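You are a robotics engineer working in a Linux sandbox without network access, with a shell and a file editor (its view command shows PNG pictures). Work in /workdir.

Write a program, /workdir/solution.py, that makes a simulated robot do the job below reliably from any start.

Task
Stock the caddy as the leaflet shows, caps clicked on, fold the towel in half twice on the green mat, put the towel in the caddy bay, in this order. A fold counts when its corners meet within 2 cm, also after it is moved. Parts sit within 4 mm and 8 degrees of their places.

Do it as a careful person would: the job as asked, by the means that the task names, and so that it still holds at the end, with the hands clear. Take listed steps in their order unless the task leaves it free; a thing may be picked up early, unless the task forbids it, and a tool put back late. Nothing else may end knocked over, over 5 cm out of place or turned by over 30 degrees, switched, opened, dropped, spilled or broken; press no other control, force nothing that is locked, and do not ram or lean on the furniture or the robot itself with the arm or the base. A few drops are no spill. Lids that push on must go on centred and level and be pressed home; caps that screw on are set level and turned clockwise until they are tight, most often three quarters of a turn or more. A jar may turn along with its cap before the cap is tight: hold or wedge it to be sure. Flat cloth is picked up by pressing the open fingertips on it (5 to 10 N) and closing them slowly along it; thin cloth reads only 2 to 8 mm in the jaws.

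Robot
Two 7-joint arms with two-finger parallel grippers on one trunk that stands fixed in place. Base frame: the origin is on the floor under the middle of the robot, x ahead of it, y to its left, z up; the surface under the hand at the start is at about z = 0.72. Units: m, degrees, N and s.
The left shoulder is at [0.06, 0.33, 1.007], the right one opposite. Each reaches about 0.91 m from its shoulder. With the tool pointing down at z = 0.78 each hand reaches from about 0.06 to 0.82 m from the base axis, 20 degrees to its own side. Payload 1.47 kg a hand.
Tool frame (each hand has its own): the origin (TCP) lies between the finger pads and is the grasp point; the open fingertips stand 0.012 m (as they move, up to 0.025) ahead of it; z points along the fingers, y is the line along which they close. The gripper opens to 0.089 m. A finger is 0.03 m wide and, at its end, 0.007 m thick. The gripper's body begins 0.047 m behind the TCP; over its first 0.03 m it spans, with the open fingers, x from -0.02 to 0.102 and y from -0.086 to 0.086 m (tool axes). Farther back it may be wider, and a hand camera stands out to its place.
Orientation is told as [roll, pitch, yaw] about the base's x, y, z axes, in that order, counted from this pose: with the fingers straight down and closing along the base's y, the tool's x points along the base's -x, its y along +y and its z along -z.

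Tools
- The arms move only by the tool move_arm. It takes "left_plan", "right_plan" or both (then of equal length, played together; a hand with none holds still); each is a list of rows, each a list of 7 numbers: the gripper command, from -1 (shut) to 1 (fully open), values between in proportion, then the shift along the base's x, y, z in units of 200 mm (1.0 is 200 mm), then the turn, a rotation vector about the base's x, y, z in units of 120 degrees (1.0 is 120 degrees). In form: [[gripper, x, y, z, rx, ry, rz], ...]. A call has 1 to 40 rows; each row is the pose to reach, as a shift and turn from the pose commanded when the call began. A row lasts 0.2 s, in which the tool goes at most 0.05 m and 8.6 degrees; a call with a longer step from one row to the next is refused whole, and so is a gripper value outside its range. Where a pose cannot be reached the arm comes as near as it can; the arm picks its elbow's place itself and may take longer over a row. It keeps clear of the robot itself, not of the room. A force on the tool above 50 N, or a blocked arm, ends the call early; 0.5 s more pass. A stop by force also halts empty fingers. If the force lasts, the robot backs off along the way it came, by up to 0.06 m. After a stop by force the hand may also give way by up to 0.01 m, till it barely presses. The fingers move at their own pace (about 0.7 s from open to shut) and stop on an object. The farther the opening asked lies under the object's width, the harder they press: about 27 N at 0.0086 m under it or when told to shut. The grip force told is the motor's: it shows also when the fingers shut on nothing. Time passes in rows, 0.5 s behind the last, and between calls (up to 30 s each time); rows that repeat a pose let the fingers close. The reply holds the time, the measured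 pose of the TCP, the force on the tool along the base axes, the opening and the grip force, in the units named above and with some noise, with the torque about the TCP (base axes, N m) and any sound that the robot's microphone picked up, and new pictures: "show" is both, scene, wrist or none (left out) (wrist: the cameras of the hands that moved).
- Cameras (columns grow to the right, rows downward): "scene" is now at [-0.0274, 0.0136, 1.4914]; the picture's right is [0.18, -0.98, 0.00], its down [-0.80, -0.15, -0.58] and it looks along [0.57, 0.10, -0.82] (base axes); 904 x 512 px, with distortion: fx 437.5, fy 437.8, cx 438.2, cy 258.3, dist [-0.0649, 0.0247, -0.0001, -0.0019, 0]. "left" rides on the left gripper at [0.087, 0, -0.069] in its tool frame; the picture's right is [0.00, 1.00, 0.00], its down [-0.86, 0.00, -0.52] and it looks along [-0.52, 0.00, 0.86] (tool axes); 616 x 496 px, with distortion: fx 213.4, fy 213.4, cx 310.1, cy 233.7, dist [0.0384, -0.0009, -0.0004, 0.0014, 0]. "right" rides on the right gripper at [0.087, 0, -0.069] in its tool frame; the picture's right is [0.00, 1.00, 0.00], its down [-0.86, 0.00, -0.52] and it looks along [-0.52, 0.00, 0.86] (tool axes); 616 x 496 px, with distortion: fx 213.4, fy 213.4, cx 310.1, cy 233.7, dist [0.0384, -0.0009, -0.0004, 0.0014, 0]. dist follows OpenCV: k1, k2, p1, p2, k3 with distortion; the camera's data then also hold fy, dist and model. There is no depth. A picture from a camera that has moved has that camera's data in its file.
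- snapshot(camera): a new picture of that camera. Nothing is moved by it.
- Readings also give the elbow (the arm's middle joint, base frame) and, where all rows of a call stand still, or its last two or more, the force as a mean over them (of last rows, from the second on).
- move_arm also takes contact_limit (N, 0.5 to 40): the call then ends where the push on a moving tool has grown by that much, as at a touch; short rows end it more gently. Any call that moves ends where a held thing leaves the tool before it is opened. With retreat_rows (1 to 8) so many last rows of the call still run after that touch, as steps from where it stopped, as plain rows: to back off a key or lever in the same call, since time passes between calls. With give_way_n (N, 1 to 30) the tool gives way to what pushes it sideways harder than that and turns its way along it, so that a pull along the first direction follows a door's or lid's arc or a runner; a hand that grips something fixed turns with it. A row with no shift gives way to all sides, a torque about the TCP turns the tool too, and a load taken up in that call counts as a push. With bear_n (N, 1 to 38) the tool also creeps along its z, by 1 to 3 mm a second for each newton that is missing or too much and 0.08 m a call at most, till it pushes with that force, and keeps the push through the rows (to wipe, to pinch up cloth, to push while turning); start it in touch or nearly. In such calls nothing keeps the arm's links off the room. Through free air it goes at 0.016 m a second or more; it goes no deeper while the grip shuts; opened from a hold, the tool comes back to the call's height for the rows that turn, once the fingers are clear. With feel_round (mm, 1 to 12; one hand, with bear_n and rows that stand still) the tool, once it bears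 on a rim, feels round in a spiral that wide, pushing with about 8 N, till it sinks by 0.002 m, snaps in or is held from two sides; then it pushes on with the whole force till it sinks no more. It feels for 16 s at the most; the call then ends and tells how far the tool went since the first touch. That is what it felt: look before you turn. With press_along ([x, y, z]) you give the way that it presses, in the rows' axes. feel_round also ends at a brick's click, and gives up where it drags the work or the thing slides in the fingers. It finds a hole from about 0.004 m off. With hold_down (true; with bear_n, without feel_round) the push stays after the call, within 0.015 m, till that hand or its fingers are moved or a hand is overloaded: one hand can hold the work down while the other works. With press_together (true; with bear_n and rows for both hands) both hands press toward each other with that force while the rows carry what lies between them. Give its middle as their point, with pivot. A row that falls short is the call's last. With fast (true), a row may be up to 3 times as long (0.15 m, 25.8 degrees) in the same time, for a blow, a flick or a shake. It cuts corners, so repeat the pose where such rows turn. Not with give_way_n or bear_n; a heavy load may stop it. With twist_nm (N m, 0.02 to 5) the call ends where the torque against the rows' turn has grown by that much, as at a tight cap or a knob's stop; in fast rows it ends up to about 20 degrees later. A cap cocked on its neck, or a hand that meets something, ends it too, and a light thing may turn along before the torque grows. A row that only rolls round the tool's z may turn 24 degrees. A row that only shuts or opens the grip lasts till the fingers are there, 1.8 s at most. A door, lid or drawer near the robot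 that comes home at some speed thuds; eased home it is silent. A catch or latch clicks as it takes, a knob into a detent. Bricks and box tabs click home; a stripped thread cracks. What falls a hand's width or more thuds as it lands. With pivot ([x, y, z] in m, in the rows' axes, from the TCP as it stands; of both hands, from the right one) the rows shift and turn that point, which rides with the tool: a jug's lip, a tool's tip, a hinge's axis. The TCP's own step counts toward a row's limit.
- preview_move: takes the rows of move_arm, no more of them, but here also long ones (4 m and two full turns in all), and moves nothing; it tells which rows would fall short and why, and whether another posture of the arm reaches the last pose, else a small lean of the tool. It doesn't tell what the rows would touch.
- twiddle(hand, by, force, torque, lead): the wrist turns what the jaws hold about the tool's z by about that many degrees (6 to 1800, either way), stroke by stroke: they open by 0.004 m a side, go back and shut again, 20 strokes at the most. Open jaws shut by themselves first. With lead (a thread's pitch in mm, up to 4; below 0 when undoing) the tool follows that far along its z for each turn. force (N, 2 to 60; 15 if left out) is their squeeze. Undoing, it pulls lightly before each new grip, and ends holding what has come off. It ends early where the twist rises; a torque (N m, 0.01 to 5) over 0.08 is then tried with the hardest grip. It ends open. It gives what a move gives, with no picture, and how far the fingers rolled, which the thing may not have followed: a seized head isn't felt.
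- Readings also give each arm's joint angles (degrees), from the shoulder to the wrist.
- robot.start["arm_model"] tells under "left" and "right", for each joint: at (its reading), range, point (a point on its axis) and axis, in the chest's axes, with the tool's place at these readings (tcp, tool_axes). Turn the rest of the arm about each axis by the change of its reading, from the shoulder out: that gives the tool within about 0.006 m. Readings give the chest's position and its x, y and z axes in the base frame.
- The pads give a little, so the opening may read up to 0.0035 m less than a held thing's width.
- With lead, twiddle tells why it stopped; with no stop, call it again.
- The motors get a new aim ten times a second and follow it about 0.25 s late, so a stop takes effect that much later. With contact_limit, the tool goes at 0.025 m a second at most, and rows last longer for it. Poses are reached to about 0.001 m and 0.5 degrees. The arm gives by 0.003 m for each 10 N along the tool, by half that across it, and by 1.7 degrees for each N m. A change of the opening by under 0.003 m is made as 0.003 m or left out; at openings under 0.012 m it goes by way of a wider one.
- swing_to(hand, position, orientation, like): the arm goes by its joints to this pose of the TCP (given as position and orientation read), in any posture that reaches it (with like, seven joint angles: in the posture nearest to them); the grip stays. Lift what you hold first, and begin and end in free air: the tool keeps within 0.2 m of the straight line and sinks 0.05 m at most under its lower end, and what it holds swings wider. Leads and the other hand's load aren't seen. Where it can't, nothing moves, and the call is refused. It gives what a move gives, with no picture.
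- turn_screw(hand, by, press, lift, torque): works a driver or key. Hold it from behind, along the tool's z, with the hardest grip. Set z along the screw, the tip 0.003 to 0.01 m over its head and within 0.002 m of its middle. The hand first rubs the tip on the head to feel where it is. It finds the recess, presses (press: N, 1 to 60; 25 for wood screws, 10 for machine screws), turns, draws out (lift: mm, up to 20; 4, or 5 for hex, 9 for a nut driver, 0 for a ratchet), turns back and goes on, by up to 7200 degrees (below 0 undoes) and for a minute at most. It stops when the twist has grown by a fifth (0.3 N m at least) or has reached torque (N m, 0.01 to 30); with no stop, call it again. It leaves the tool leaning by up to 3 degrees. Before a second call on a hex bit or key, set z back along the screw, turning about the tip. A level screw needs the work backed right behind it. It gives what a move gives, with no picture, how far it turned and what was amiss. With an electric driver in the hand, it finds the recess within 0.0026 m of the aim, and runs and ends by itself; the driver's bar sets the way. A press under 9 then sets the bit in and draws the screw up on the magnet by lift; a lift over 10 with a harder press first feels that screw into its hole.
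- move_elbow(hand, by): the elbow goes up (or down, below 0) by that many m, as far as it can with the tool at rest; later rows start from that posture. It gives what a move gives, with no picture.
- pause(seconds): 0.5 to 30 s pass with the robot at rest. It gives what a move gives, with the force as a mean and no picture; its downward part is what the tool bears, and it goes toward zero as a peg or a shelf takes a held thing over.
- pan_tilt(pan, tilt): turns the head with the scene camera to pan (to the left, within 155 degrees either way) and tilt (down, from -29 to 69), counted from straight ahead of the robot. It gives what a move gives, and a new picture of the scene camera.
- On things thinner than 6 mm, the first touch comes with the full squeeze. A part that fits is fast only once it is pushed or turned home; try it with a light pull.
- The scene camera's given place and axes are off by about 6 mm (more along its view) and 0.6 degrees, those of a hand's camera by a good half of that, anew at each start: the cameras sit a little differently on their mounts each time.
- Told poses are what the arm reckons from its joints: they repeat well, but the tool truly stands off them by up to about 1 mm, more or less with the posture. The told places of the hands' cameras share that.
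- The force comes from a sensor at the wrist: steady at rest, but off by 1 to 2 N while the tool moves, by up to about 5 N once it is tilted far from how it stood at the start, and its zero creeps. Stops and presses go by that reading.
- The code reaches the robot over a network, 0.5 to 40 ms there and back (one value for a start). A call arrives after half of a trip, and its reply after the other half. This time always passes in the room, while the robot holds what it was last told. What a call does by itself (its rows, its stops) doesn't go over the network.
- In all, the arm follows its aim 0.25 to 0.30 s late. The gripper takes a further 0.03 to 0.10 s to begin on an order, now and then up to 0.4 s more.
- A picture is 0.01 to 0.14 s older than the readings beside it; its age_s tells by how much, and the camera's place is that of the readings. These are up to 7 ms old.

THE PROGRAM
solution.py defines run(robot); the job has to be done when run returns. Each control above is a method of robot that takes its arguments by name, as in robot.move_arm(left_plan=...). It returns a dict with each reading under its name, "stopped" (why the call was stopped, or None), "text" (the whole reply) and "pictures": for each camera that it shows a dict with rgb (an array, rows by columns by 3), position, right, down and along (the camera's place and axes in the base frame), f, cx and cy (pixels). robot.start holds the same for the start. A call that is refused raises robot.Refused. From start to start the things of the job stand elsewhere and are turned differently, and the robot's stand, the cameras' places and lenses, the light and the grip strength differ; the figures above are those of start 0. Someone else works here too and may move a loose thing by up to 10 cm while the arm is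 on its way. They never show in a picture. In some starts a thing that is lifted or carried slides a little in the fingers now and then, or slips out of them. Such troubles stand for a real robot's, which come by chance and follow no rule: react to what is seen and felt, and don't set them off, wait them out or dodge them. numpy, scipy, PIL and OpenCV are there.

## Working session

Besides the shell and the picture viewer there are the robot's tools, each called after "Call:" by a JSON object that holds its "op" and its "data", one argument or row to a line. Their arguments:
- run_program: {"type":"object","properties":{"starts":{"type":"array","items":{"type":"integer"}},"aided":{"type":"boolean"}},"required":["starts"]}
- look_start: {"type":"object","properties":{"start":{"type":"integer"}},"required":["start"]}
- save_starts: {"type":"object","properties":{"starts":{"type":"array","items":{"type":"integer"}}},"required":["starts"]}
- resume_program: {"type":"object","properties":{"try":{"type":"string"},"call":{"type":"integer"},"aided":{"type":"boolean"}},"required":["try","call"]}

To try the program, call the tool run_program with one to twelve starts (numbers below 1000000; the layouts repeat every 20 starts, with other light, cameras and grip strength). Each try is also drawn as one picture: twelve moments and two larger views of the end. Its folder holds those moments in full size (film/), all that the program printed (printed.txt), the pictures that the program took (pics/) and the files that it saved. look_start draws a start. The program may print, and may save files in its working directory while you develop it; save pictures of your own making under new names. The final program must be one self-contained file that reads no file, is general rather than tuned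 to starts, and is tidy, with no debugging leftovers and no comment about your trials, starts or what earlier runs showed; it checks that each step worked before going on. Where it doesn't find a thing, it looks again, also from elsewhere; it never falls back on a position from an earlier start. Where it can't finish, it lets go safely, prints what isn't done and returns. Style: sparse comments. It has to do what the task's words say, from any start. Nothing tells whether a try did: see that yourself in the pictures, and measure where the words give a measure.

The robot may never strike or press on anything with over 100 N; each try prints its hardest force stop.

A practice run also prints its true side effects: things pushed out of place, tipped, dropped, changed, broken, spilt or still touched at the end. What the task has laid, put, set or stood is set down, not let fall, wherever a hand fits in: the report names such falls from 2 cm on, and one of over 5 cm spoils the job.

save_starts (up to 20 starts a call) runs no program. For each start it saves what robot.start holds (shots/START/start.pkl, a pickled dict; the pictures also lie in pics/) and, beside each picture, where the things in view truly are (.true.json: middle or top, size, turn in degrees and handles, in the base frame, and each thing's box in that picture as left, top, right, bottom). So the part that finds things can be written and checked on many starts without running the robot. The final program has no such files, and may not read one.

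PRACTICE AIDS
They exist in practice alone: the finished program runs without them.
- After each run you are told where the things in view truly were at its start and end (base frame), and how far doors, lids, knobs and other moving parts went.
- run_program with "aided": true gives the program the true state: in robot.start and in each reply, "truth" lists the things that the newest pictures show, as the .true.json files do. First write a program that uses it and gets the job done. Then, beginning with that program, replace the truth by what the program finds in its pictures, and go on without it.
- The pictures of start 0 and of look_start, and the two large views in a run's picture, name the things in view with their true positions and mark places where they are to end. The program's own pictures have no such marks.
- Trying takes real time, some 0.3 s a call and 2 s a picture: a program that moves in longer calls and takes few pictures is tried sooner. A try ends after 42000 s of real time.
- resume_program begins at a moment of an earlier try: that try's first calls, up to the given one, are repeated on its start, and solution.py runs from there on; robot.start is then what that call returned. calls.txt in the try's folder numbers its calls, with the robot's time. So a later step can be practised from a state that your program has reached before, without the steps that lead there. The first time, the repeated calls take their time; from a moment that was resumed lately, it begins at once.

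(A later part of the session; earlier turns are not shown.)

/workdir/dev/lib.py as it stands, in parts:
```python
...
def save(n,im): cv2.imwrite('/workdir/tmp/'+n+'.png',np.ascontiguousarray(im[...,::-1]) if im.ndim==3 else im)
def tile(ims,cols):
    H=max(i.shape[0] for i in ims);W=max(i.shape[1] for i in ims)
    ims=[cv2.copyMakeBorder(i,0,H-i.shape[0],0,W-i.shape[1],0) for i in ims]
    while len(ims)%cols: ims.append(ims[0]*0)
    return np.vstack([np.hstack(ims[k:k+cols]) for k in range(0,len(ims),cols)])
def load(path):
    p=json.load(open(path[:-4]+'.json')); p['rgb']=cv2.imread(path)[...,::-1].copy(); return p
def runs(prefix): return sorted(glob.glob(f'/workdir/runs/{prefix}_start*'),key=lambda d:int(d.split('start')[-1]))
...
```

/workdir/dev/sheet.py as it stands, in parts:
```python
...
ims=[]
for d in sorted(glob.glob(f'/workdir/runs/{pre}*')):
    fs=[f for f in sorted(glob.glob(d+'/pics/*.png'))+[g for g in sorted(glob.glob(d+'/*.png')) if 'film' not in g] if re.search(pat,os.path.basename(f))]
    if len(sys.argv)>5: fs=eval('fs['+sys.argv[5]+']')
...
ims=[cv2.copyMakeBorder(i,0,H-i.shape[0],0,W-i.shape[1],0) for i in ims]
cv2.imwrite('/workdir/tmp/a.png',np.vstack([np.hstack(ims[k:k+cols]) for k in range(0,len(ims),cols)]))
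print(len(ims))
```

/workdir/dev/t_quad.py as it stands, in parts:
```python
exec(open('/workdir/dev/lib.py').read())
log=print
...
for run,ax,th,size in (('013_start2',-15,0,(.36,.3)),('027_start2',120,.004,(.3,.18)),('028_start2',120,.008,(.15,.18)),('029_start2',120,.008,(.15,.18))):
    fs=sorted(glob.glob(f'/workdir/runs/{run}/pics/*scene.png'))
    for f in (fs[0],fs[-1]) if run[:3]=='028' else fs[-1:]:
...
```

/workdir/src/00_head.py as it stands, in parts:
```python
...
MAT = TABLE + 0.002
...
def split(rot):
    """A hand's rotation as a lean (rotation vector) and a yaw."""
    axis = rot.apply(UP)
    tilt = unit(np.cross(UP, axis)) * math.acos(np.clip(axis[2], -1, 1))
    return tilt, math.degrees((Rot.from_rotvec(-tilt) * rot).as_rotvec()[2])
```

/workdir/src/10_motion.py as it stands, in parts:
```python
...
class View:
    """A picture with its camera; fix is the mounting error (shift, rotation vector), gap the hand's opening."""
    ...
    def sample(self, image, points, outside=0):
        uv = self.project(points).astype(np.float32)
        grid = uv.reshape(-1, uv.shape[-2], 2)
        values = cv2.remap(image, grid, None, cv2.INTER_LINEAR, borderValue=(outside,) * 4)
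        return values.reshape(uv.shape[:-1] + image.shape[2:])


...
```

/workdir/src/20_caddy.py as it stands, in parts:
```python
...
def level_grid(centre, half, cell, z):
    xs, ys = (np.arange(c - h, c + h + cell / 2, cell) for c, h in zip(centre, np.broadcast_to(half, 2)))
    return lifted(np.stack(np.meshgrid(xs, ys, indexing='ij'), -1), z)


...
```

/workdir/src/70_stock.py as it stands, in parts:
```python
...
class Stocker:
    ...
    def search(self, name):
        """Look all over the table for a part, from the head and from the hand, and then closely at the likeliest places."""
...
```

Call:
{"op": "run_program", "data": {
  "starts": [120,121,122,124,126,130,133,135,137,134],
  "aided": true
}}

```text
start 120: the program ran to its end; ended at 1150 s after 614 calls; force stops 0; side effects: none; picture: runs/032_start120/film.png
truly, at the start (base frame, m): cleaning caddy middle [0.64, -0.042, 0.738], turned -91.0 degrees; air duster can middle [0.457, 0.109, 0.8], turned -141.0 degrees; wipes pot middle [0.469, -0.127, 0.761], turned 5.0 degrees; blue spray bottle middle [0.367, 0.034, 0.772], turned 158.0 degrees; green spray bottle middle [0.481, 0.011, 0.772], turned -17.0 degrees; swab tube middle [0.387, 0.1, 0.759], turned 162.0 degrees; keyboard brush middle [0.346, -0.156, 0.76], turned -71.0 degrees; label remover bottle middle [0.323, 0.108, 0.757], turned -101.0 degrees; blue spray cap middle [0.344, -0.104, 0.733], turned 50.0 degrees; green spray cap middle [0.372, -0.278, 0.733], turned -128.0 degrees; red spray cap middle [0.436, -0.066, 0.733], turned -24.0 degrees; teal pot lid middle [0.408, -0.209, 0.728], turned 98.0 degrees; towel middle [0.52, 0.37, 0.741], its own corners [[0.562, 0.407, 0.723], [0.575, 0.302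, 0.741], [0.547, 0.266, 0.723], [0.405, 0.326, 0.723]], 25% lying open; green mat top [0.56, 0.35, 0.722], turned -90.0 degrees; caddy bay top [0.64, 0.028, 0.725], turned -91.0 degrees
truly, at the end (base frame, m): cleaning caddy middle [0.64, -0.042, 0.738], turned -90.0 degrees; air duster can middle [0.712, -0.111, 0.805], turned -142.0 degrees; wipes pot middle [0.709, -0.182, 0.766], turned 5.0 degrees; blue spray bottle middle [0.64, -0.111, 0.777], turned 159.0 degrees; green spray bottle middle [0.639, -0.18, 0.777], turned -16.0 degrees; swab tube middle [0.569, -0.098, 0.764], turned 162.0 degrees; keyboard brush middle [0.568, -0.145, 0.765], turned -71.0 degrees; label remover bottle middle [0.568, -0.191, 0.762], turned -102.0 degrees; blue spray cap middle [0.64, -0.111, 0.821], turned 0.0 degrees; green spray cap middle [0.639, -0.18, 0.821], turned -124.0 degrees; red spray cap middle [0.712, -0.111, 0.878], turned -25.0 degrees; teal pot lid middle [0.709, -0.182, 0.804], turned 98.0 degrees; towel middle [0.456, 0.348, 0.74], its own corners [[0.376, 0.482, 0.733], [0.441, 0.332, 0.738], [0.382, 0.305, 0.749], [0.394, 0.295, 0.729]], 21% lying open; green mat top [0.56, 0.35, 0.722], turned -90.0 degrees; caddy bay top [0.64, 0.028, 0.725], turned -90.0 degrees
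Looking again: the green cap is not where it was.
Looking again: the fingers caught no cloth.
Looking again: the fingers caught no cloth.
Looking again: the towel slipped out.
FAILED the towel could not be folded and laid in the bay

start 121: the program ran to its end; ended at 1109 s after 565 calls; force stops 0; side effects: none; picture: runs/032_start121/film.png
truly, at the start (base frame, m): cleaning caddy middle [0.688, -0.146, 0.738], turned -92.0 degrees; air duster can middle [0.489, 0.053, 0.8], turned -48.0 degrees; wipes pot middle [0.478, -0.197, 0.761], turned 5.0 degrees; blue spray bottle middle [0.466, -0.106, 0.772], turned 170.0 degrees; green spray bottle middle [0.515, -0.035, 0.772], turned 105.0 degrees; swab tube middle [0.454, -0.033, 0.759], turned -104.0 degrees; keyboard brush middle [0.376, -0.101, 0.76], turned -109.0 degrees; label remover bottle middle [0.381, 0.051, 0.757], turned -56.0 degrees; blue spray cap middle [0.405, -0.231, 0.733], turned 77.0 degrees; green spray cap middle [0.384, -0.161, 0.733], turned -41.0 degrees; red spray cap middle [0.402, -0.306, 0.733], turned -13.0 degrees; teal pot lid middle [0.52, -0.3, 0.728], turned -87.0 degrees; towel middle [0.614, 0.317, 0.738], its own corners [[0.626, 0.364, 0.723], [0.71, 0.255, 0.723], [0.718, 0.245, 0.723], [0.47, 0.278, 0.723]], 31% lying open; green mat top [0.61, 0.3, 0.722], turned -90.0 degrees; caddy bay top [0.69, -0.076, 0.725], turned -92.0 degrees
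truly, at the end (base frame, m): cleaning caddy middle [0.688, -0.146, 0.738], turned -92.0 degrees; air duster can middle [0.697, -0.076, 0.751], turned 90.0 degrees; wipes pot middle [0.755, -0.288, 0.766], turned 5.0 degrees; blue spray bottle middle [0.466, -0.106, 0.772], turned 170.0 degrees; green spray bottle middle [0.515, -0.035, 0.772], turned 105.0 degrees; swab tube middle [0.454, -0.033, 0.759], turned -104.0 degrees; keyboard brush middle [0.376, -0.101, 0.76], turned -109.0 degrees; label remover bottle middle [0.409, 0.077, 0.734], turned -43.0 degrees; blue spray cap middle [0.405, -0.231, 0.733], turned 77.0 degrees; green spray cap middle [0.384, -0.161, 0.733], turned -41.0 degrees; red spray cap middle [0.402, -0.306, 0.733], turned -13.0 degrees; teal pot lid middle [0.52, -0.3, 0.728], turned -87.0 degrees; towel middle [0.6, 0.261, 0.73], its own corners [[0.5, 0.374, 0.738], [0.417, 0.193, 0.738], [0.664, 0.138, 0.741], [0.763, 0.331, 0.727]], 51% lying open; green mat top [0.61, 0.3, 0.722], turned -90.0 degrees
Looking again: the can slipped out.
Looking again: the can is not where it was.
Looking again: the can is not where it was.
Looking again: the can is not where it was.
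Looking again: the can is not where it was.
Looking again: the can is not where it was.
Looking again: the can is not where it was.
FAILED the can could not be put in its place
Looking again: the fingers caught no cloth.
FAILED the towel could not be folded and laid in the bay

start 122: the program ran to its end; ended at 1206 s after 645 calls; force stops 0; side effects: none; picture: runs/032_start122/film.png
truly, at the start (base frame, m): cleaning caddy middle [0.645, -0.17, 0.738], turned -88.0 degrees; air duster can middle [0.42, 0.004, 0.8], turned -12.0 degrees; wipes pot middle [0.436, -0.22, 0.761], turned 5.0 degrees; blue spray bottle middle [0.393, -0.152, 0.772], turned -2.0 degrees; green spray bottle middle [0.479, -0.127, 0.772], turned -2.0 degrees; swab tube middle [0.351, -0.301, 0.759], turned 92.0 degrees; keyboard brush middle [0.384, -0.356, 0.76], turned -135.0 degrees; label remover bottle middle [0.39, -0.065, 0.757], turned 38.0 degrees; blue spray cap middle [0.34, -0.101, 0.733], turned 177.0 degrees; green spray cap middle [0.37, -0.242, 0.733], turned -146.0 degrees; red spray cap middle [0.327, -0.353, 0.733], turned -12.0 degrees; teal pot lid middle [0.472, -0.326, 0.728], turned -70.0 degrees; towel middle [0.505, 0.295, 0.74], its own corners [[0.535, 0.346, 0.723], [0.598, 0.261, 0.76], [0.581, 0.204, 0.723], [0.371, 0.29, 0.723]], 30% lying open; green mat top [0.56, 0.25, 0.722], turned -90.0 degrees; caddy bay top [0.643, -0.1, 0.725], turned -88.0 degrees
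truly, at the end (base frame, m): cleaning caddy middle [0.645, -0.17, 0.738], turned -88.0 degrees; air duster can middle [0.72, -0.237, 0.805], turned -12.0 degrees; wipes pot middle [0.72, -0.307, 0.766], turned 5.0 degrees; blue spray bottle middle [0.647, -0.239, 0.777], turned -2.0 degrees; green spray bottle middle [0.649, -0.309, 0.777], turned -2.0 degrees; swab tube middle [0.576, -0.229, 0.764], turned 107.0 degrees; keyboard brush middle [0.578, -0.275, 0.765], turned -135.0 degrees; label remover bottle middle [0.579, -0.321, 0.762], turned 38.0 degrees; blue spray cap middle [0.647, -0.239, 0.821], turned 178.0 degrees; green spray cap middle [0.649, -0.309, 0.821], turned -148.0 degrees; red spray cap middle [0.72, -0.237, 0.878], turned 62.0 degrees; teal pot lid middle [0.72, -0.307, 0.804], turned -57.0 degrees; towel middle [0.634, 0.241, 0.735], its own corners [[0.732, 0.295, 0.746], [0.668, 0.07, 0.745], [0.711, 0.326, 0.738], [0.609, 0.321, 0.73]], 27% lying open; green mat top [0.56, 0.25, 0.722], turned -90.0 degrees; caddy bay top [0.643, -0.1, 0.725], turned -88.0 degrees
Looking again: the lid is not where it was.
FAILED the towel could not be folded and laid in the bay

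start 124: the program ran to its end; ended at 1171 s after 625 calls; force stops 0; side effects: none; picture: runs/032_start124/film.png
truly, at the start (base frame, m): cleaning caddy middle [0.712, -0.107, 0.738], turned -90.0 degrees; air duster can middle [0.504, 0.025, 0.8], turned -10.0 degrees; wipes pot middle [0.51, -0.196, 0.761], turned 1.0 degrees; blue spray bottle middle [0.426, -0.161, 0.772], turned 122.0 degrees; green spray bottle middle [0.491, -0.116, 0.772], turned -172.0 degrees; swab tube middle [0.429, 0.027, 0.759], turned 146.0 degrees; keyboard brush middle [0.558, -0.055, 0.76], turned -102.0 degrees; label remover bottle middle [0.433, -0.075, 0.757], turned -59.0 degrees; blue spray cap middle [0.378, 0.045, 0.733], turned -86.0 degrees; green spray cap middle [0.376, -0.075, 0.733], turned 171.0 degrees; red spray cap middle [0.404, -0.221, 0.733], turned 87.0 degrees; teal pot lid middle [0.417, -0.298, 0.728], turned -109.0 degrees; towel middle [0.621, 0.333, 0.74], its own corners [[0.655, 0.371, 0.723], [0.702, 0.286, 0.728], [0.678, 0.247, 0.726], [0.483, 0.344, 0.723]], 30% lying open; green mat top [0.61, 0.3, 0.722], turned -90.0 degrees; caddy bay top [0.712, -0.037, 0.725], turned -90.0 degrees
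truly, at the end (base frame, m): cleaning caddy middle [0.712, -0.108, 0.738], turned -90.0 degrees; air duster can middle [0.785, -0.177, 0.805], turned -10.0 degrees; wipes pot middle [0.785, -0.247, 0.766], turned 1.0 degrees; blue spray bottle middle [0.714, -0.176, 0.777], turned 122.0 degrees; green spray bottle middle [0.713, -0.247, 0.777], turned -172.0 degrees; swab tube middle [0.642, -0.165, 0.764], turned 146.0 degrees; keyboard brush middle [0.643, -0.211, 0.765], turned -100.0 degrees; label remover bottle middle [0.642, -0.257, 0.762], turned -59.0 degrees; blue spray cap middle [0.714, -0.176, 0.821], turned -87.0 degrees; green spray cap middle [0.713, -0.247, 0.821], turned 171.0 degrees; red spray cap middle [0.785, -0.177, 0.878], turned 58.0 degrees; teal pot lid middle [0.785, -0.247, 0.804], turned -109.0 degrees; towel middle [0.601, 0.279, 0.726], its own corners [[0.67, 0.113, 0.739], [0.726, 0.37, 0.744], [0.454, 0.458, 0.724], [0.434, 0.168, 0.729]], 77% lying open; green mat top [0.61, 0.3, 0.722], turned -90.0 degrees; caddy bay top [0.712, -0.038, 0.725], turned -90.0 degrees
FAILED the towel could not be folded and laid in the bay

start 126: the program ran to its end; ended at 969 s after 561 calls; force stops 0; side effects: none; picture: runs/032_start126/film.png
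truly, at the start (base frame, m): cleaning caddy middle [0.735, -0.253, 0.738], turned -86.0 degrees; air duster can middle [0.465, -0.091, 0.8], turned 73.0 degrees; wipes pot middle [0.559, -0.374, 0.761], turned -7.0 degrees; blue spray bottle middle [0.554, -0.262, 0.772], turned -156.0 degrees; green spray bottle middle [0.55, -0.121, 0.772], turned -168.0 degrees; swab tube middle [0.481, -0.355, 0.759], turned -14.0 degrees; keyboard brush middle [0.423, -0.186, 0.76], turned -38.0 degrees; label remover bottle middle [0.487, -0.176, 0.757], turned -178.0 degrees; blue spray cap middle [0.555, -0.185, 0.733], turned 131.0 degrees; green spray cap middle [0.489, -0.267, 0.733], turned -48.0 degrees; red spray cap middle [0.446, -0.414, 0.733], turned -52.0 degrees; teal pot lid middle [0.557, -0.458, 0.728], turned -10.0 degrees; towel middle [0.63, 0.098, 0.74], its own corners [[0.65, 0.141, 0.723], [0.716, 0.068, 0.752], [0.704, 0.002, 0.723], [0.507, 0.107, 0.723]], 29% lying open; caddy bay top [0.729, -0.184, 0.725], turned -86.0 degrees
truly, at the end (base frame, m): cleaning caddy middle [0.734, -0.253, 0.738], turned -86.0 degrees; air duster can middle [0.812, -0.315, 0.805], turned 73.0 degrees; wipes pot middle [0.818, -0.386, 0.766], turned -6.0 degrees; blue spray bottle middle [0.74, -0.322, 0.777], turned -156.0 degrees; green spray bottle middle [0.746, -0.392, 0.777], turned -168.0 degrees; swab tube middle [0.668, -0.316, 0.764], turned -14.0 degrees; keyboard brush middle [0.673, -0.362, 0.765], turned -38.0 degrees; label remover bottle middle [0.677, -0.407, 0.762], turned -178.0 degrees; blue spray cap middle [0.74, -0.322, 0.821], turned 126.0 degrees; green spray cap middle [0.746, -0.392, 0.821], turned -46.0 degrees; red spray cap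 middle [0.812, -0.315, 0.878], turned -52.0 degrees; teal pot lid middle [0.818, -0.386, 0.804], turned -10.0 degrees; towel middle [0.726, 0.148, 0.731], its own corners [[0.6, 0.308, 0.731], [0.793, 0.228, 0.723], [0.758, -0.032, 0.75], [0.79, 0.205, 0.735]], 37% lying open; green mat top [0.66, 0.15, 0.722], turned -90.0 degrees; caddy bay top [0.729, -0.183, 0.725], turned -86.0 degrees
Looking again: the fingers caught no cloth.
FAILED the towel could not be folded and laid in the bay

start 130: the program ran to its end; ended at 1252 s after 667 calls; force stops 0; side effects: none; picture: runs/032_start130/film.png
truly, at the start (base frame, m): cleaning caddy middle [0.755, -0.104, 0.738], turned -89.0 degrees; air duster can middle [0.54, 0.046, 0.8], turned -5.0 degrees; wipes pot middle [0.565, -0.176, 0.761], turned -11.0 degrees; blue spray bottle middle [0.568, -0.1, 0.772], turned -2.0 degrees; green spray bottle middle [0.56, -0.028, 0.772], turned -45.0 degrees; swab tube middle [0.438, -0.042, 0.759], turned 131.0 degrees; keyboard brush middle [0.481, -0.299, 0.76], turned 176.0 degrees; label remover bottle middle [0.469, 0.014, 0.757], turned 67.0 degrees; blue spray cap middle [0.5, -0.192, 0.733], turned 155.0 degrees; green spray cap middle [0.486, -0.122, 0.733], turned -139.0 degrees; red spray cap middle [0.43, -0.222, 0.733], turned -71.0 degrees; teal pot lid middle [0.544, -0.27, 0.728], turned -122.0 degrees; towel middle [0.651, 0.348, 0.741], its own corners [[0.686, 0.389, 0.723], [0.717, 0.287, 0.736], [0.708, 0.254, 0.723], [0.525, 0.357, 0.723]], 28% lying open; green mat top [0.66, 0.3, 0.722], turned -90.0 degrees; caddy bay top [0.753, -0.034, 0.725], turned -89.0 degrees
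truly, at the end (base frame, m): cleaning caddy middle [0.755, -0.104, 0.738], turned -88.0 degrees; air duster can middle [0.829, -0.171, 0.805], turned -1.0 degrees; wipes pot middle [0.829, -0.241, 0.766], turned -11.0 degrees; blue spray bottle middle [0.757, -0.173, 0.777], turned -2.0 degrees; green spray bottle middle [0.759, -0.243, 0.777], turned -45.0 degrees; swab tube middle [0.438, -0.042, 0.759], turned 131.0 degrees; keyboard brush middle [0.481, -0.299, 0.76], turned 176.0 degrees; label remover bottle middle [0.789, -0.093, 0.739], turned -21.0 degrees; blue spray cap middle [0.757, -0.173, 0.821], turned 152.0 degrees; green spray cap middle [0.759, -0.243, 0.821], turned -138.0 degrees; red spray cap middle [0.829, -0.171, 0.878], turned -71.0 degrees; teal pot lid middle [0.829, -0.241, 0.804], turned 163.0 degrees; towel middle [0.737, 0.308, 0.73], its own corners [[0.836, 0.399, 0.746], [0.585, 0.453, 0.74], [0.792, 0.38, 0.748], [0.775, 0.108, 0.737]], 45% lying open; green mat top [0.66, 0.3, 0.722], turned -90.0 degrees; caddy bay top [0.753, -0.034, 0.725], turned -88.0 degrees
Looking again: the hand did not get there.
Looking again: the hand did not get there.
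Looking again: the remover slipped out.
Looking again: the remover is not where it was.
Looking again: the remover slipped out.
FAILED there is no room to take the remover
FAILED the towel could not be folded and laid in the bay

start 133: the program ran to its end; ended at 1125 s after 632 calls; force stops 0; side effects: none; picture: runs/032_start133/film.png
truly, at the start (base frame, m): cleaning caddy middle [0.634, -0.146, 0.738], turned -94.0 degrees; air duster can middle [0.444, -0.011, 0.8], turned 3.0 degrees; wipes pot middle [0.362, -0.263, 0.761], turned 24.0 degrees; blue spray bottle middle [0.445, -0.165, 0.772], turned -106.0 degrees; green spray bottle middle [0.421, -0.078, 0.772], turned 6.0 degrees; swab tube middle [0.353, -0.198, 0.759], turned -89.0 degrees; keyboard brush middle [0.333, -0.377, 0.76], turned -17.0 degrees; label remover bottle middle [0.372, -0.145, 0.757], turned -133.0 degrees; blue spray cap middle [0.329, -0.051, 0.733], turned 127.0 degrees; green spray cap middle [0.431, -0.305, 0.733], turned 142.0 degrees; red spray cap middle [0.623, -0.375, 0.733], turned 69.0 degrees; teal pot lid middle [0.442, -0.37, 0.728], turned -8.0 degrees; towel middle [0.499, 0.234, 0.74], its own corners [[0.534, 0.28, 0.723], [0.575, 0.186, 0.735], [0.515, 0.141, 0.723], [0.366, 0.26, 0.723]], 30% lying open; green mat top [0.56, 0.25, 0.722], turned -90.0 degrees; caddy bay top [0.639, -0.076, 0.725], turned -94.0 degrees
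truly, at the end (base frame, m): cleaning caddy middle [0.634, -0.146, 0.738], turned -94.0 degrees; air duster can middle [0.702, -0.221, 0.805], turned 4.0 degrees; wipes pot middle [0.694, -0.29, 0.766], turned -5.0 degrees; blue spray bottle middle [0.628, -0.215, 0.777], turned -106.0 degrees; green spray bottle middle [0.624, -0.284, 0.777], turned 6.0 degrees; swab tube middle [0.56, -0.198, 0.764], turned -89.0 degrees; keyboard brush middle [0.556, -0.245, 0.765], turned -18.0 degrees; label remover bottle middle [0.553, -0.289, 0.762], turned -148.0 degrees; blue spray cap middle [0.628, -0.215, 0.821], turned 125.0 degrees; green spray cap middle [0.624, -0.284, 0.821], turned 144.0 degrees; red spray cap middle [0.702, -0.221, 0.878], turned 68.0 degrees; teal pot lid middle [0.694, -0.29, 0.804], turned -7.0 degrees; towel middle [0.588, 0.29, 0.728], its own corners [[0.642, 0.421, 0.729], [0.537, 0.39, 0.728], [0.508, 0.071, 0.732], [0.454, 0.331, 0.727]], 45% lying open; green mat top [0.56, 0.25, 0.722], turned -90.0 degrees; caddy bay top [0.639, -0.076, 0.725], turned -94.0 degrees
Looking again: the fingers caught no cloth.
Looking again: the fingers caught no cloth.
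FAILED the towel could not be folded and laid in the bay

start 135: the program ran to its end; ended at 839 s after 448 calls; force stops 0; side effects: none; picture: runs/032_start135/film.png
truly, at the start (base frame, m): cleaning caddy middle [0.651, -0.126, 0.738], turned -92.0 degrees; air duster can middle [0.465, -0.022, 0.8], turned -8.0 degrees; wipes pot middle [0.413, -0.218, 0.761], turned 5.0 degrees; blue spray bottle middle [0.478, -0.119, 0.772], turned -7.0 degrees; green spray bottle middle [0.485, 0.048, 0.772], turned 103.0 degrees; swab tube middle [0.422, -0.13, 0.759], turned -150.0 degrees; keyboard brush middle [0.372, 0.018, 0.76], turned -93.0 degrees; label remover bottle middle [0.386, -0.075, 0.757], turned -169.0 degrees; blue spray cap middle [0.335, -0.034, 0.733], turned 3.0 degrees; green spray cap middle [0.365, -0.155, 0.733], turned -125.0 degrees; red spray cap middle [0.341, -0.326, 0.733], turned -68.0 degrees; teal pot lid middle [0.42, -0.298, 0.728], turned 41.0 degrees; towel middle [0.565, 0.334, 0.741], its own corners [[0.599, 0.368, 0.723], [0.631, 0.27, 0.746], [0.583, 0.212, 0.723], [0.521, 0.312, 0.761]], 25% lying open; green mat top [0.56, 0.3, 0.722], turned -90.0 degrees; caddy bay top [0.655, -0.056, 0.725], turned -92.0 degrees
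truly, at the end (base frame, m): cleaning caddy middle [0.651, -0.126, 0.738], turned -92.0 degrees; air duster can middle [0.465, -0.022, 0.8], turned -8.0 degrees; wipes pot middle [0.413, -0.218, 0.761], turned 5.0 degrees; blue spray bottle middle [0.478, -0.119, 0.772], turned -7.0 degrees; green spray bottle middle [0.485, 0.048, 0.772], turned 103.0 degrees; swab tube middle [0.422, -0.13, 0.759], turned -150.0 degrees; keyboard brush middle [0.372, 0.018, 0.76], turned -93.0 degrees; label remover bottle middle [0.386, -0.075, 0.757], turned -169.0 degrees; blue spray cap middle [0.335, -0.034, 0.733], turned 3.0 degrees; green spray cap middle [0.365, -0.155, 0.733], turned -125.0 degrees; red spray cap middle [0.341, -0.326, 0.733], turned -68.0 degrees; teal pot lid middle [0.42, -0.298, 0.728], turned 41.0 degrees; towel middle [0.564, 0.272, 0.731], its own corners [[0.731, 0.331, 0.723], [0.693, 0.145, 0.744], [0.434, 0.291, 0.744], [0.418, 0.43, 0.723]], 63% lying open; green mat top [0.56, 0.3, 0.722], turned -90.0 degrees; caddy bay top [0.655, -0.056, 0.725], turned -92.0 degrees
CRASH in stock
Looking again: the towel is not where it was.
Looking again: the fingers caught no cloth.
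Looking again: a hand did not get there.
FAILED the towel could not be folded and laid in the bay

start 137: the program ran to its end; ended at 1204 s after 646 calls; force stops 0; side effects: none; picture: runs/032_start137/film.png
truly, at the start (base frame, m): cleaning caddy middle [0.645, -0.307, 0.738], turned -89.0 degrees; air duster can middle [0.463, -0.149, 0.8], turned -7.0 degrees; wipes pot middle [0.468, -0.441, 0.761], turned -11.0 degrees; blue spray bottle middle [0.362, -0.391, 0.772], turned -86.0 degrees; green spray bottle middle [0.481, -0.323, 0.772], turned 175.0 degrees; swab tube middle [0.335, -0.276, 0.759], turned -61.0 degrees; keyboard brush middle [0.399, -0.442, 0.76], turned 94.0 degrees; label remover bottle middle [0.469, -0.215, 0.757], turned 117.0 degrees; blue spray cap middle [0.431, -0.516, 0.733], turned 69.0 degrees; green spray cap middle [0.359, -0.176, 0.733], turned -107.0 degrees; red spray cap middle [0.407, -0.326, 0.733], turned -163.0 degrees; teal pot lid middle [0.335, -0.48, 0.728], turned -79.0 degrees; towel middle [0.571, 0.037, 0.741], its own corners [[0.601, 0.079, 0.723], [0.619, -0.039, 0.736], [0.638, -0.053, 0.723], [0.43, 0.056, 0.723]], 30% lying open; green mat top [0.56, 0.1, 0.722], turned -90.0 degrees; caddy bay top [0.644, -0.237, 0.725], turned -89.0 degrees
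truly, at the end (base frame, m): cleaning caddy middle [0.646, -0.308, 0.738], turned -89.0 degrees; air duster can middle [0.72, -0.376, 0.805], turned -7.0 degrees; wipes pot middle [0.719, -0.445, 0.766], turned -11.0 degrees; blue spray bottle middle [0.647, -0.376, 0.777], turned -41.0 degrees; green spray bottle middle [0.649, -0.447, 0.777], turned 174.0 degrees; swab tube middle [0.332, -0.275, 0.759], turned -62.0 degrees; keyboard brush middle [0.372, -0.256, 0.733], turned -16.0 degrees; label remover bottle middle [0.579, -0.458, 0.762], turned 116.0 degrees; blue spray cap middle [0.647, -0.376, 0.821], turned 68.0 degrees; green spray cap middle [0.649, -0.447, 0.821], turned -113.0 degrees; red spray cap middle [0.72, -0.376, 0.878], turned 166.0 degrees; teal pot lid middle [0.719, -0.445, 0.804], turned -79.0 degrees; towel middle [0.548, 0.073, 0.726], its own corners [[0.346, -0.012, 0.723], [0.444, 0.259, 0.732], [0.702, 0.164, 0.757], [0.63, -0.087, 0.752]], 82% lying open; green mat top [0.56, 0.1, 0.722], turned -90.0 degrees; caddy bay top [0.644, -0.238, 0.725], turned -89.0 degrees
Looking again: the blue cap is not where it was.
Looking again: the brush slipped out.
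FAILED there is no room to take the brush
Looking again: the towel slipped out.
FAILED the towel could not be folded and laid in the bay

start 134: the program ran to its end; ended at 848 s after 476 calls; force stops 0; side effects: none; picture: runs/032_start134/film.png
truly, at the start (base frame, m): cleaning caddy middle [0.702, -0.304, 0.738], turned -87.0 degrees; air duster can middle [0.508, -0.107, 0.8], turned -18.0 degrees; wipes pot middle [0.464, -0.347, 0.761], turned -8.0 degrees; blue spray bottle middle [0.478, -0.254, 0.772], turned 46.0 degrees; green spray bottle middle [0.525, -0.189, 0.772], turned -12.0 degrees; swab tube middle [0.405, -0.098, 0.759], turned -36.0 degrees; keyboard brush middle [0.404, -0.481, 0.76], turned -95.0 degrees; label remover bottle middle [0.387, -0.222, 0.757], turned -91.0 degrees; blue spray cap middle [0.468, -0.181, 0.733], turned -152.0 degrees; green spray cap middle [0.395, -0.277, 0.733], turned -98.0 degrees; red spray cap middle [0.391, -0.342, 0.733], turned 101.0 degrees; teal pot lid middle [0.489, -0.443, 0.728], turned -171.0 degrees; towel middle [0.568, 0.113, 0.741], its own corners [[0.582, 0.162, 0.723], [0.657, 0.074, 0.753], [0.656, 0.046, 0.723], [0.425, 0.087, 0.723]], 29% lying open; green mat top [0.61, 0.15, 0.722], turned -90.0 degrees; caddy bay top [0.698, -0.234, 0.725], turned -87.0 degrees
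truly, at the end (base frame, m): cleaning caddy middle [0.702, -0.304, 0.738], turned -87.0 degrees; air duster can middle [0.778, -0.369, 0.806], turned -18.0 degrees; wipes pot middle [0.78, -0.439, 0.766], turned -12.0 degrees; blue spray bottle middle [0.478, -0.254, 0.772], turned 46.0 degrees; green spray bottle middle [0.525, -0.189, 0.772], turned -12.0 degrees; swab tube middle [0.525, -0.136, 0.734], turned 142.0 degrees; keyboard brush middle [0.404, -0.481, 0.76], turned -95.0 degrees; label remover bottle middle [0.387, -0.222, 0.757], turned -91.0 degrees; blue spray cap middle [0.468, -0.181, 0.733], turned -152.0 degrees; green spray cap middle [0.395, -0.277, 0.733], turned -98.0 degrees; red spray cap middle [0.391, -0.342, 0.733], turned 101.0 degrees; teal pot lid middle [0.78, -0.439, 0.805], turned -171.0 degrees; towel middle [0.56, 0.139, 0.727], its own corners [[0.679, -0.05, 0.73], [0.755, 0.231, 0.744], [0.427, 0.322, 0.732], [0.366, 0.053, 0.727]], 89% lying open; green mat top [0.61, 0.15, 0.722], turned -90.0 degrees; caddy bay top [0.698, -0.234, 0.725], turned -87.0 degrees
Looking again: the hand did not get there.
FAILED the lid was not found
FAILED the towel could not be folded and laid in the bay
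```

```bash
cd /workdir; sed -n '/STOCKED/,$p' runs/032_start122/log.txt | cut -c1-230 | sed 's/0\.\([0-9]\)/.\1/g' | head -70
```

```text
STOCKED 298.9
mat [.5596 .2501] -.1 [.4607 .4009] {'scene': [-.0003, -.004, -.015, .017, -.0087, .0065], 'left': [-.0029, -.0018, -.0065, -.0014, .0065, -.0002], 'right': [.0015, .0039, -.0085, .0047, .0062, -.0002]}
STEP 329.5 folds 0 smoothed 0
   true [[.535, .346, .723], [.598, .261, .76], [.581, .204, .723], [.371, .29, .723]] open .3 top .776 DIST [70, 112, 149, 173, 227, 232]
   quad [[.61, .367], [.337, .367], [.415, .212], [.579, .191]] sides [.273 .173 .166 .179] skew .050 gaps [.02  .066 .017 .013] filled .901
   edge .1 [174, 108] area .30
  scoop left [.345 .289] 5 from [.361 .297] -7 true corner 3 at 26 z .723
   pinch 353.6 {'left': .0028}
   towel [[.336, .028, .893], [.278, -.014, .808], [.399, .074, .96], [.366, .076, 1.174]] open .15 top 1.207 sides [.287 .111 .213 .217]
  tail .362 36
  scoop right [.425 .147] 35 from [.428 .148] 36 true corner 1 at 2 z .724
   pinch 381.4 {'right': .0028}
   span .422 [.0028, .0028]
   towel [[.359, .348, .822], [.249, .178, 1.019], [.386, .432, .856], [.496, .579, .984]] open .18 top 1.019 sides [.314 .283 .331 .224]
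  scoop left [.425 .307] -26 from [.431 .301] -22 true corner 0 at 3 z .73
   pinch 416.6 {'left': .0032}
   span .232 [.0036, .0028]
   towel [[.383, .407, 1.126], [.299, .172, 1.127], [.356, .314, .849], [.435, .377, .791]] open .14 top 1.127 sides [.34  .25  .317 .117]
STEP 435.7 folds 0 smoothed 0
   true [[.736, .299, .723], [.674, .064, .73], [.437, .285, .74], [.405, .395, .723]] open .64 top .748 DIST [116, 243, 300, 324, 345, 427]
   quad [[.74, .308], [.4, .4], [.378, .222], [.65, .093]] sides [.353 .18  .301 .233] skew .024 gaps [.002 .01  .018 .001] filled .999
   edge .156 [105, 154] area .61
  scoop left [.404 .395] -58 from [.407 .394] -60 true corner 3 at 1 z .723
   pinch 463.0 {'left': .0028}
   towel [[.377, .06, .876], [.269, -.012, .772], [.397, .031, .945], [.361, .085, 1.211]] open .2 top 1.211 sides [.336 .166 .219 .274]
  tail .386 43
  scoop right [.402 .138] 43 from [.403 .139] 43 true corner 1 at 0 z .723
   !! 482.4 ['stopped in row 2 (right hand): the held thing left the tool; the commanded pose is now the measured one'] [[58, 35, -6, 118, -19, 3, 29]]
   pinch 489.6 {'right': .0032}
   span .443 [.0028, .0032]
   towel [[.355, .357, .825], [.258, .163, 1.006], [.406, .409, .826], [.498, .599, 1.018]] open .14 top 1.018 sides [.341 .282 .339 .285]
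  scoop left [.425 .303] -24 from [.43  .293] -15 true corner 0 at 6 z .738
   pinch 519.6 {'left': .0028}
   span .236 [.0028, .0028]
   towel [[.38, .413, 1.128], [.315, .168, 1.093], [.365, .318, .861], [.416, .388, .792]] open .11 top 1.128 sides [.339 .256 .281 .111]
STEP 539.8 folds 0 smoothed 0
   true [[.746, .3, .723], [.625, .088, .747], [.452, .275, .736], [.407, .375, .723]] open .63 top .755 DIST [110, 245, 255, 295, 347, 361]
   quad [[.754, .314], [.4, .383], [.397, .207], [.67, .09]] sides [.361 .176 .297 .24 ] skew .026 gaps [.006 .013 .012 .004] filled .976
   edge .154 [104, 134] area .60
  scoop left [.407 .375] -53 from [.41  .374] -54 true corner 3 at 0 z .723
   pinch 554.2 {'left': .0024}
   towel [[.327, .133, .888], [.397, -.018, .781], [.323, .09, .941], [.363, .083, 1.211]] open .14 top 1.211 sides [.329 .198 .207 .273]
  tail .362 88
  scoop right [.525 .08 ] 87 from [.531 .083] 88 true corner 1 at 5 z .738
   !! 573.0 ['stopped in row 4 (right hand): the held thing left the tool; the commanded pose is now the measured one'] [[33, 42, 8, 101, 34, 24, -79]]
   pinch 576.1 {'right': .0084}
   span .445 [.0024, .0084]
   towel [[.369, .342, .829], [.248, .169, 1.013], [.38, .41, .851], [.501, .597, 1.02]] open .18 top 1.029 sides [.345 .28  .319 .28 ]
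  scoop left [.427 .311] -32 from [.43  .298] -22 true corner 0 at 8 z .742
   pinch 61.5 {'left': .0032}
   span .243 [.0032, .008]
   towel [[.383, .414, 1.128], [.313, .168, 1.113], [.374, .248, .861], [.401, .372, .794]] open .1 top 1.141 sides [.337 .256 .271 .144]
STEP 631.4 folds 0 smoothed 0
   true [[.7, .326, .758], [.653, .071, .748], [.46, .255, .725], [.407, .358, .723]] open .63 top .758 DIST [116, 252, 259, 268, 297, 379]
   quad [[.736, .33], [.398, .365], [.419, .186], [.691, .077]] sides [.34  .18  .293 .256] skew .063 gaps [.011 .015 .002 .001] filled .985
   edge .171 [104, 127] area .61
  scoop left [.407 .358] -46 from [.409 .356] -46 true corner 3 at 0 z .723
   pinch 645.2 {'left': .0024}
   towel [[.315, .105, .887], [.407, -.03, .787], [.315, .068, .94], [.362, .086, 1.208]] open .16 top 1.208 sides [.325 .192 .204 .273]
  tail .364 69
  scoop right [.469 .101] 65 from [.479 .107] 69 true corner 1 at 4 z .731
   pinch 673.2 {'right': .0024}
   span .433 [.0024, .0024]
   towel [[.354, .342, .835], [.254, .171, 1.025], [.404, .407, .824], [.496, .594, 1.019]] open .14 top 1.031 sides [.343 .274 .344 .285]
  scoop left [.432 .286] -21 from [.437 .276] -14 true corner 0 at 7 z .739
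   pinch 701.4 {'left': .0028}
   span .214 [.0028, .0028]
   towel [[.38, .397, 1.125], [.306, .175, 1.13], [.368, .312, .856], [.416, .376, .79]] open .11 top 1.141 sides [.338 .234 .313 .104]
STEP 721.8 folds 0 smoothed 0
   true [[.697, .294, .754], [.628, .086, .754], [.451, .196, .73], [.397, .331, .723]] open .55 top .759 DIST [146, 210, 219, 266, 304, 338]
```

```bash
cd /workdir && cat > dev/tsheet.py <<'E'
#!/usr/bin/env python3
# tsheet.py run cols scale camera-regex slice : pictures after the stocking
import sys,glob,re,os,cv2,numpy as np,pickle
pre,cols,sc,pat,sl=sys.argv[1],int(sys.argv[2]),float(sys.argv[3]),sys.argv[4],sys.argv[5]
ims=[]
for d in sorted(glob.glob(f'/workdir/runs/{pre}*')):
    t0=pickle.load(open(d+'/states.pkl','rb'))[0]['t'] if os.path.exists(d+'/states.pkl') else 0
    calls={}
    for l in open(d+'/calls.txt'):
        m=re.match(r'\s*(\d+)\D.*?(\d+\.\d+)',l)
        if m: calls[int(m[1])]=float(m[2])
    fs=[f for f in sorted(glob.glob(d+'/pics/*.png'),key=lambda f:int(os.path.basename(f).split('_')[0])) if re.search(pat,os.path.basename(f)) and calls.get(int(os.path.basename(f).split('_')[0]),0)>=t0-0.01]
    for f in eval('fs['+sl+']'):
        im=cv2.imread(f); n=os.path.basename(f)[:-4]
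        if n.endswith('scene'): im=cv2.resize(im[40:412,120:582],(616,496))
        im=cv2.resize(im,None,fx=sc,fy=sc,interpolation=cv2.INTER_AREA if sc<1 else cv2.INTER_CUBIC)
        cv2.putText(im,d.split('start')[-1]+':'+n,(4,14),0,0.45,(0,0,255),1); ims.append(im)
    if len(sys.argv)<7:
        while len(ims)%cols: ims.append(ims[0]*0)
while len(ims)%cols: ims.append(ims[0]*0)
cv2.imwrite('/workdir/tmp/a.png',np.vstack([np.hstack(ims[k:k+cols]) for k in range(0,len(ims),cols)]))
print(len(ims))
E
sed -n '200,204p' runs/032_start122/calls.txt; python3 dev/tsheet.py 032_start122 5 0.62 . :20
```

```text
200 310.7 s move_arm
201 310.7 s snapshot
202 311.4 s move_arm
203 315.1 s swing_to
204 318.5 s swing_to
20
```

View /workdir/tmp/a.png

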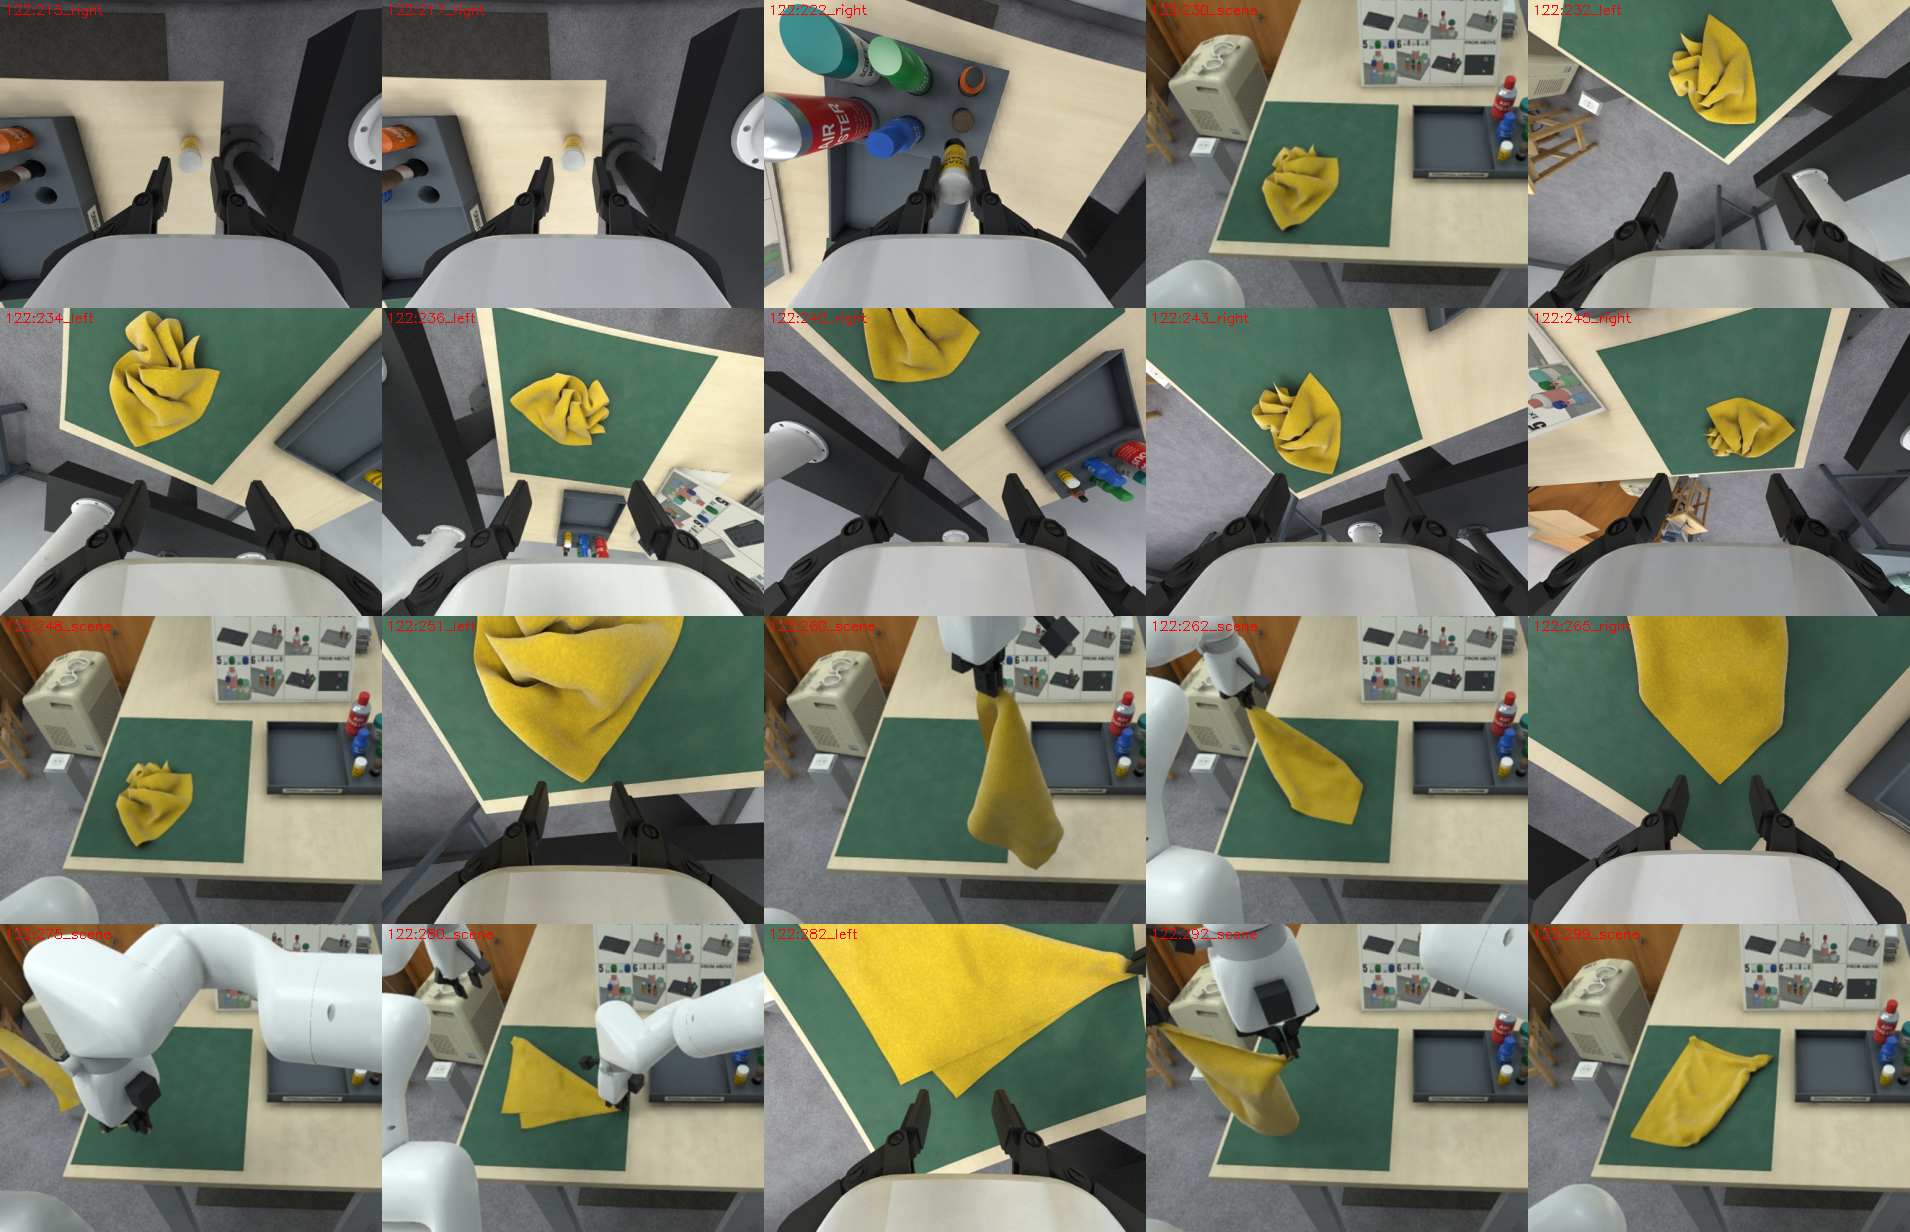

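```bash
cd /workdir && cat > dev/steps.py <<'E'
#!/usr/bin/env python3
# steps.py run : scene picture at each STEP of every start
import sys,glob,re,os,cv2,numpy as np,pickle
exec(open('/workdir/dev/lib.py').read())
rows=[]
for d in runs(sys.argv[1]):
    if not os.path.exists(d+'/states.pkl'): continue
    St=pickle.load(open(d+'/states.pkl','rb'))
    calls=[(int(l.split()[0]),float(l.split()[1]),l.split()[3]) for l in open(d+'/calls.txt') if l[0].isdigit()]
    fs={int(os.path.basename(f).split('_')[0]):f for f in glob.glob(d+'/pics/*scene.png')}
    ims=[]
    for s in St+[None]:
        n=next(n for n,t,k in calls if t>=s['t']-0.01 and n in fs) if s else max(fs)
        s=s or dict(St[-1],folds='e',smoothed='')
        v=View(load(fs[n]),np.array(s['fix']['scene']))
        g=level_grid(np.array(s['mat'][:2])+[0,-.01],(.25,.25),.0025,MAT)[::-1,::-1]
        im=np.ascontiguousarray(v.sample(v.rgb,g)); cv2.putText(im,f"{d.split('start')[-1]}:{n} f{s['folds']} s{s['smoothed']}",(2,12),0,0.42,(255,255,255),1); ims.append(im)
    rows.append(ims)
n=max(map(len,rows)); save('a',tile([r[k] if k<len(r) else r[0]*0 for r in rows for k in range(n)],n))
E
python3 dev/steps.py 032
```

```text
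(no output)
```

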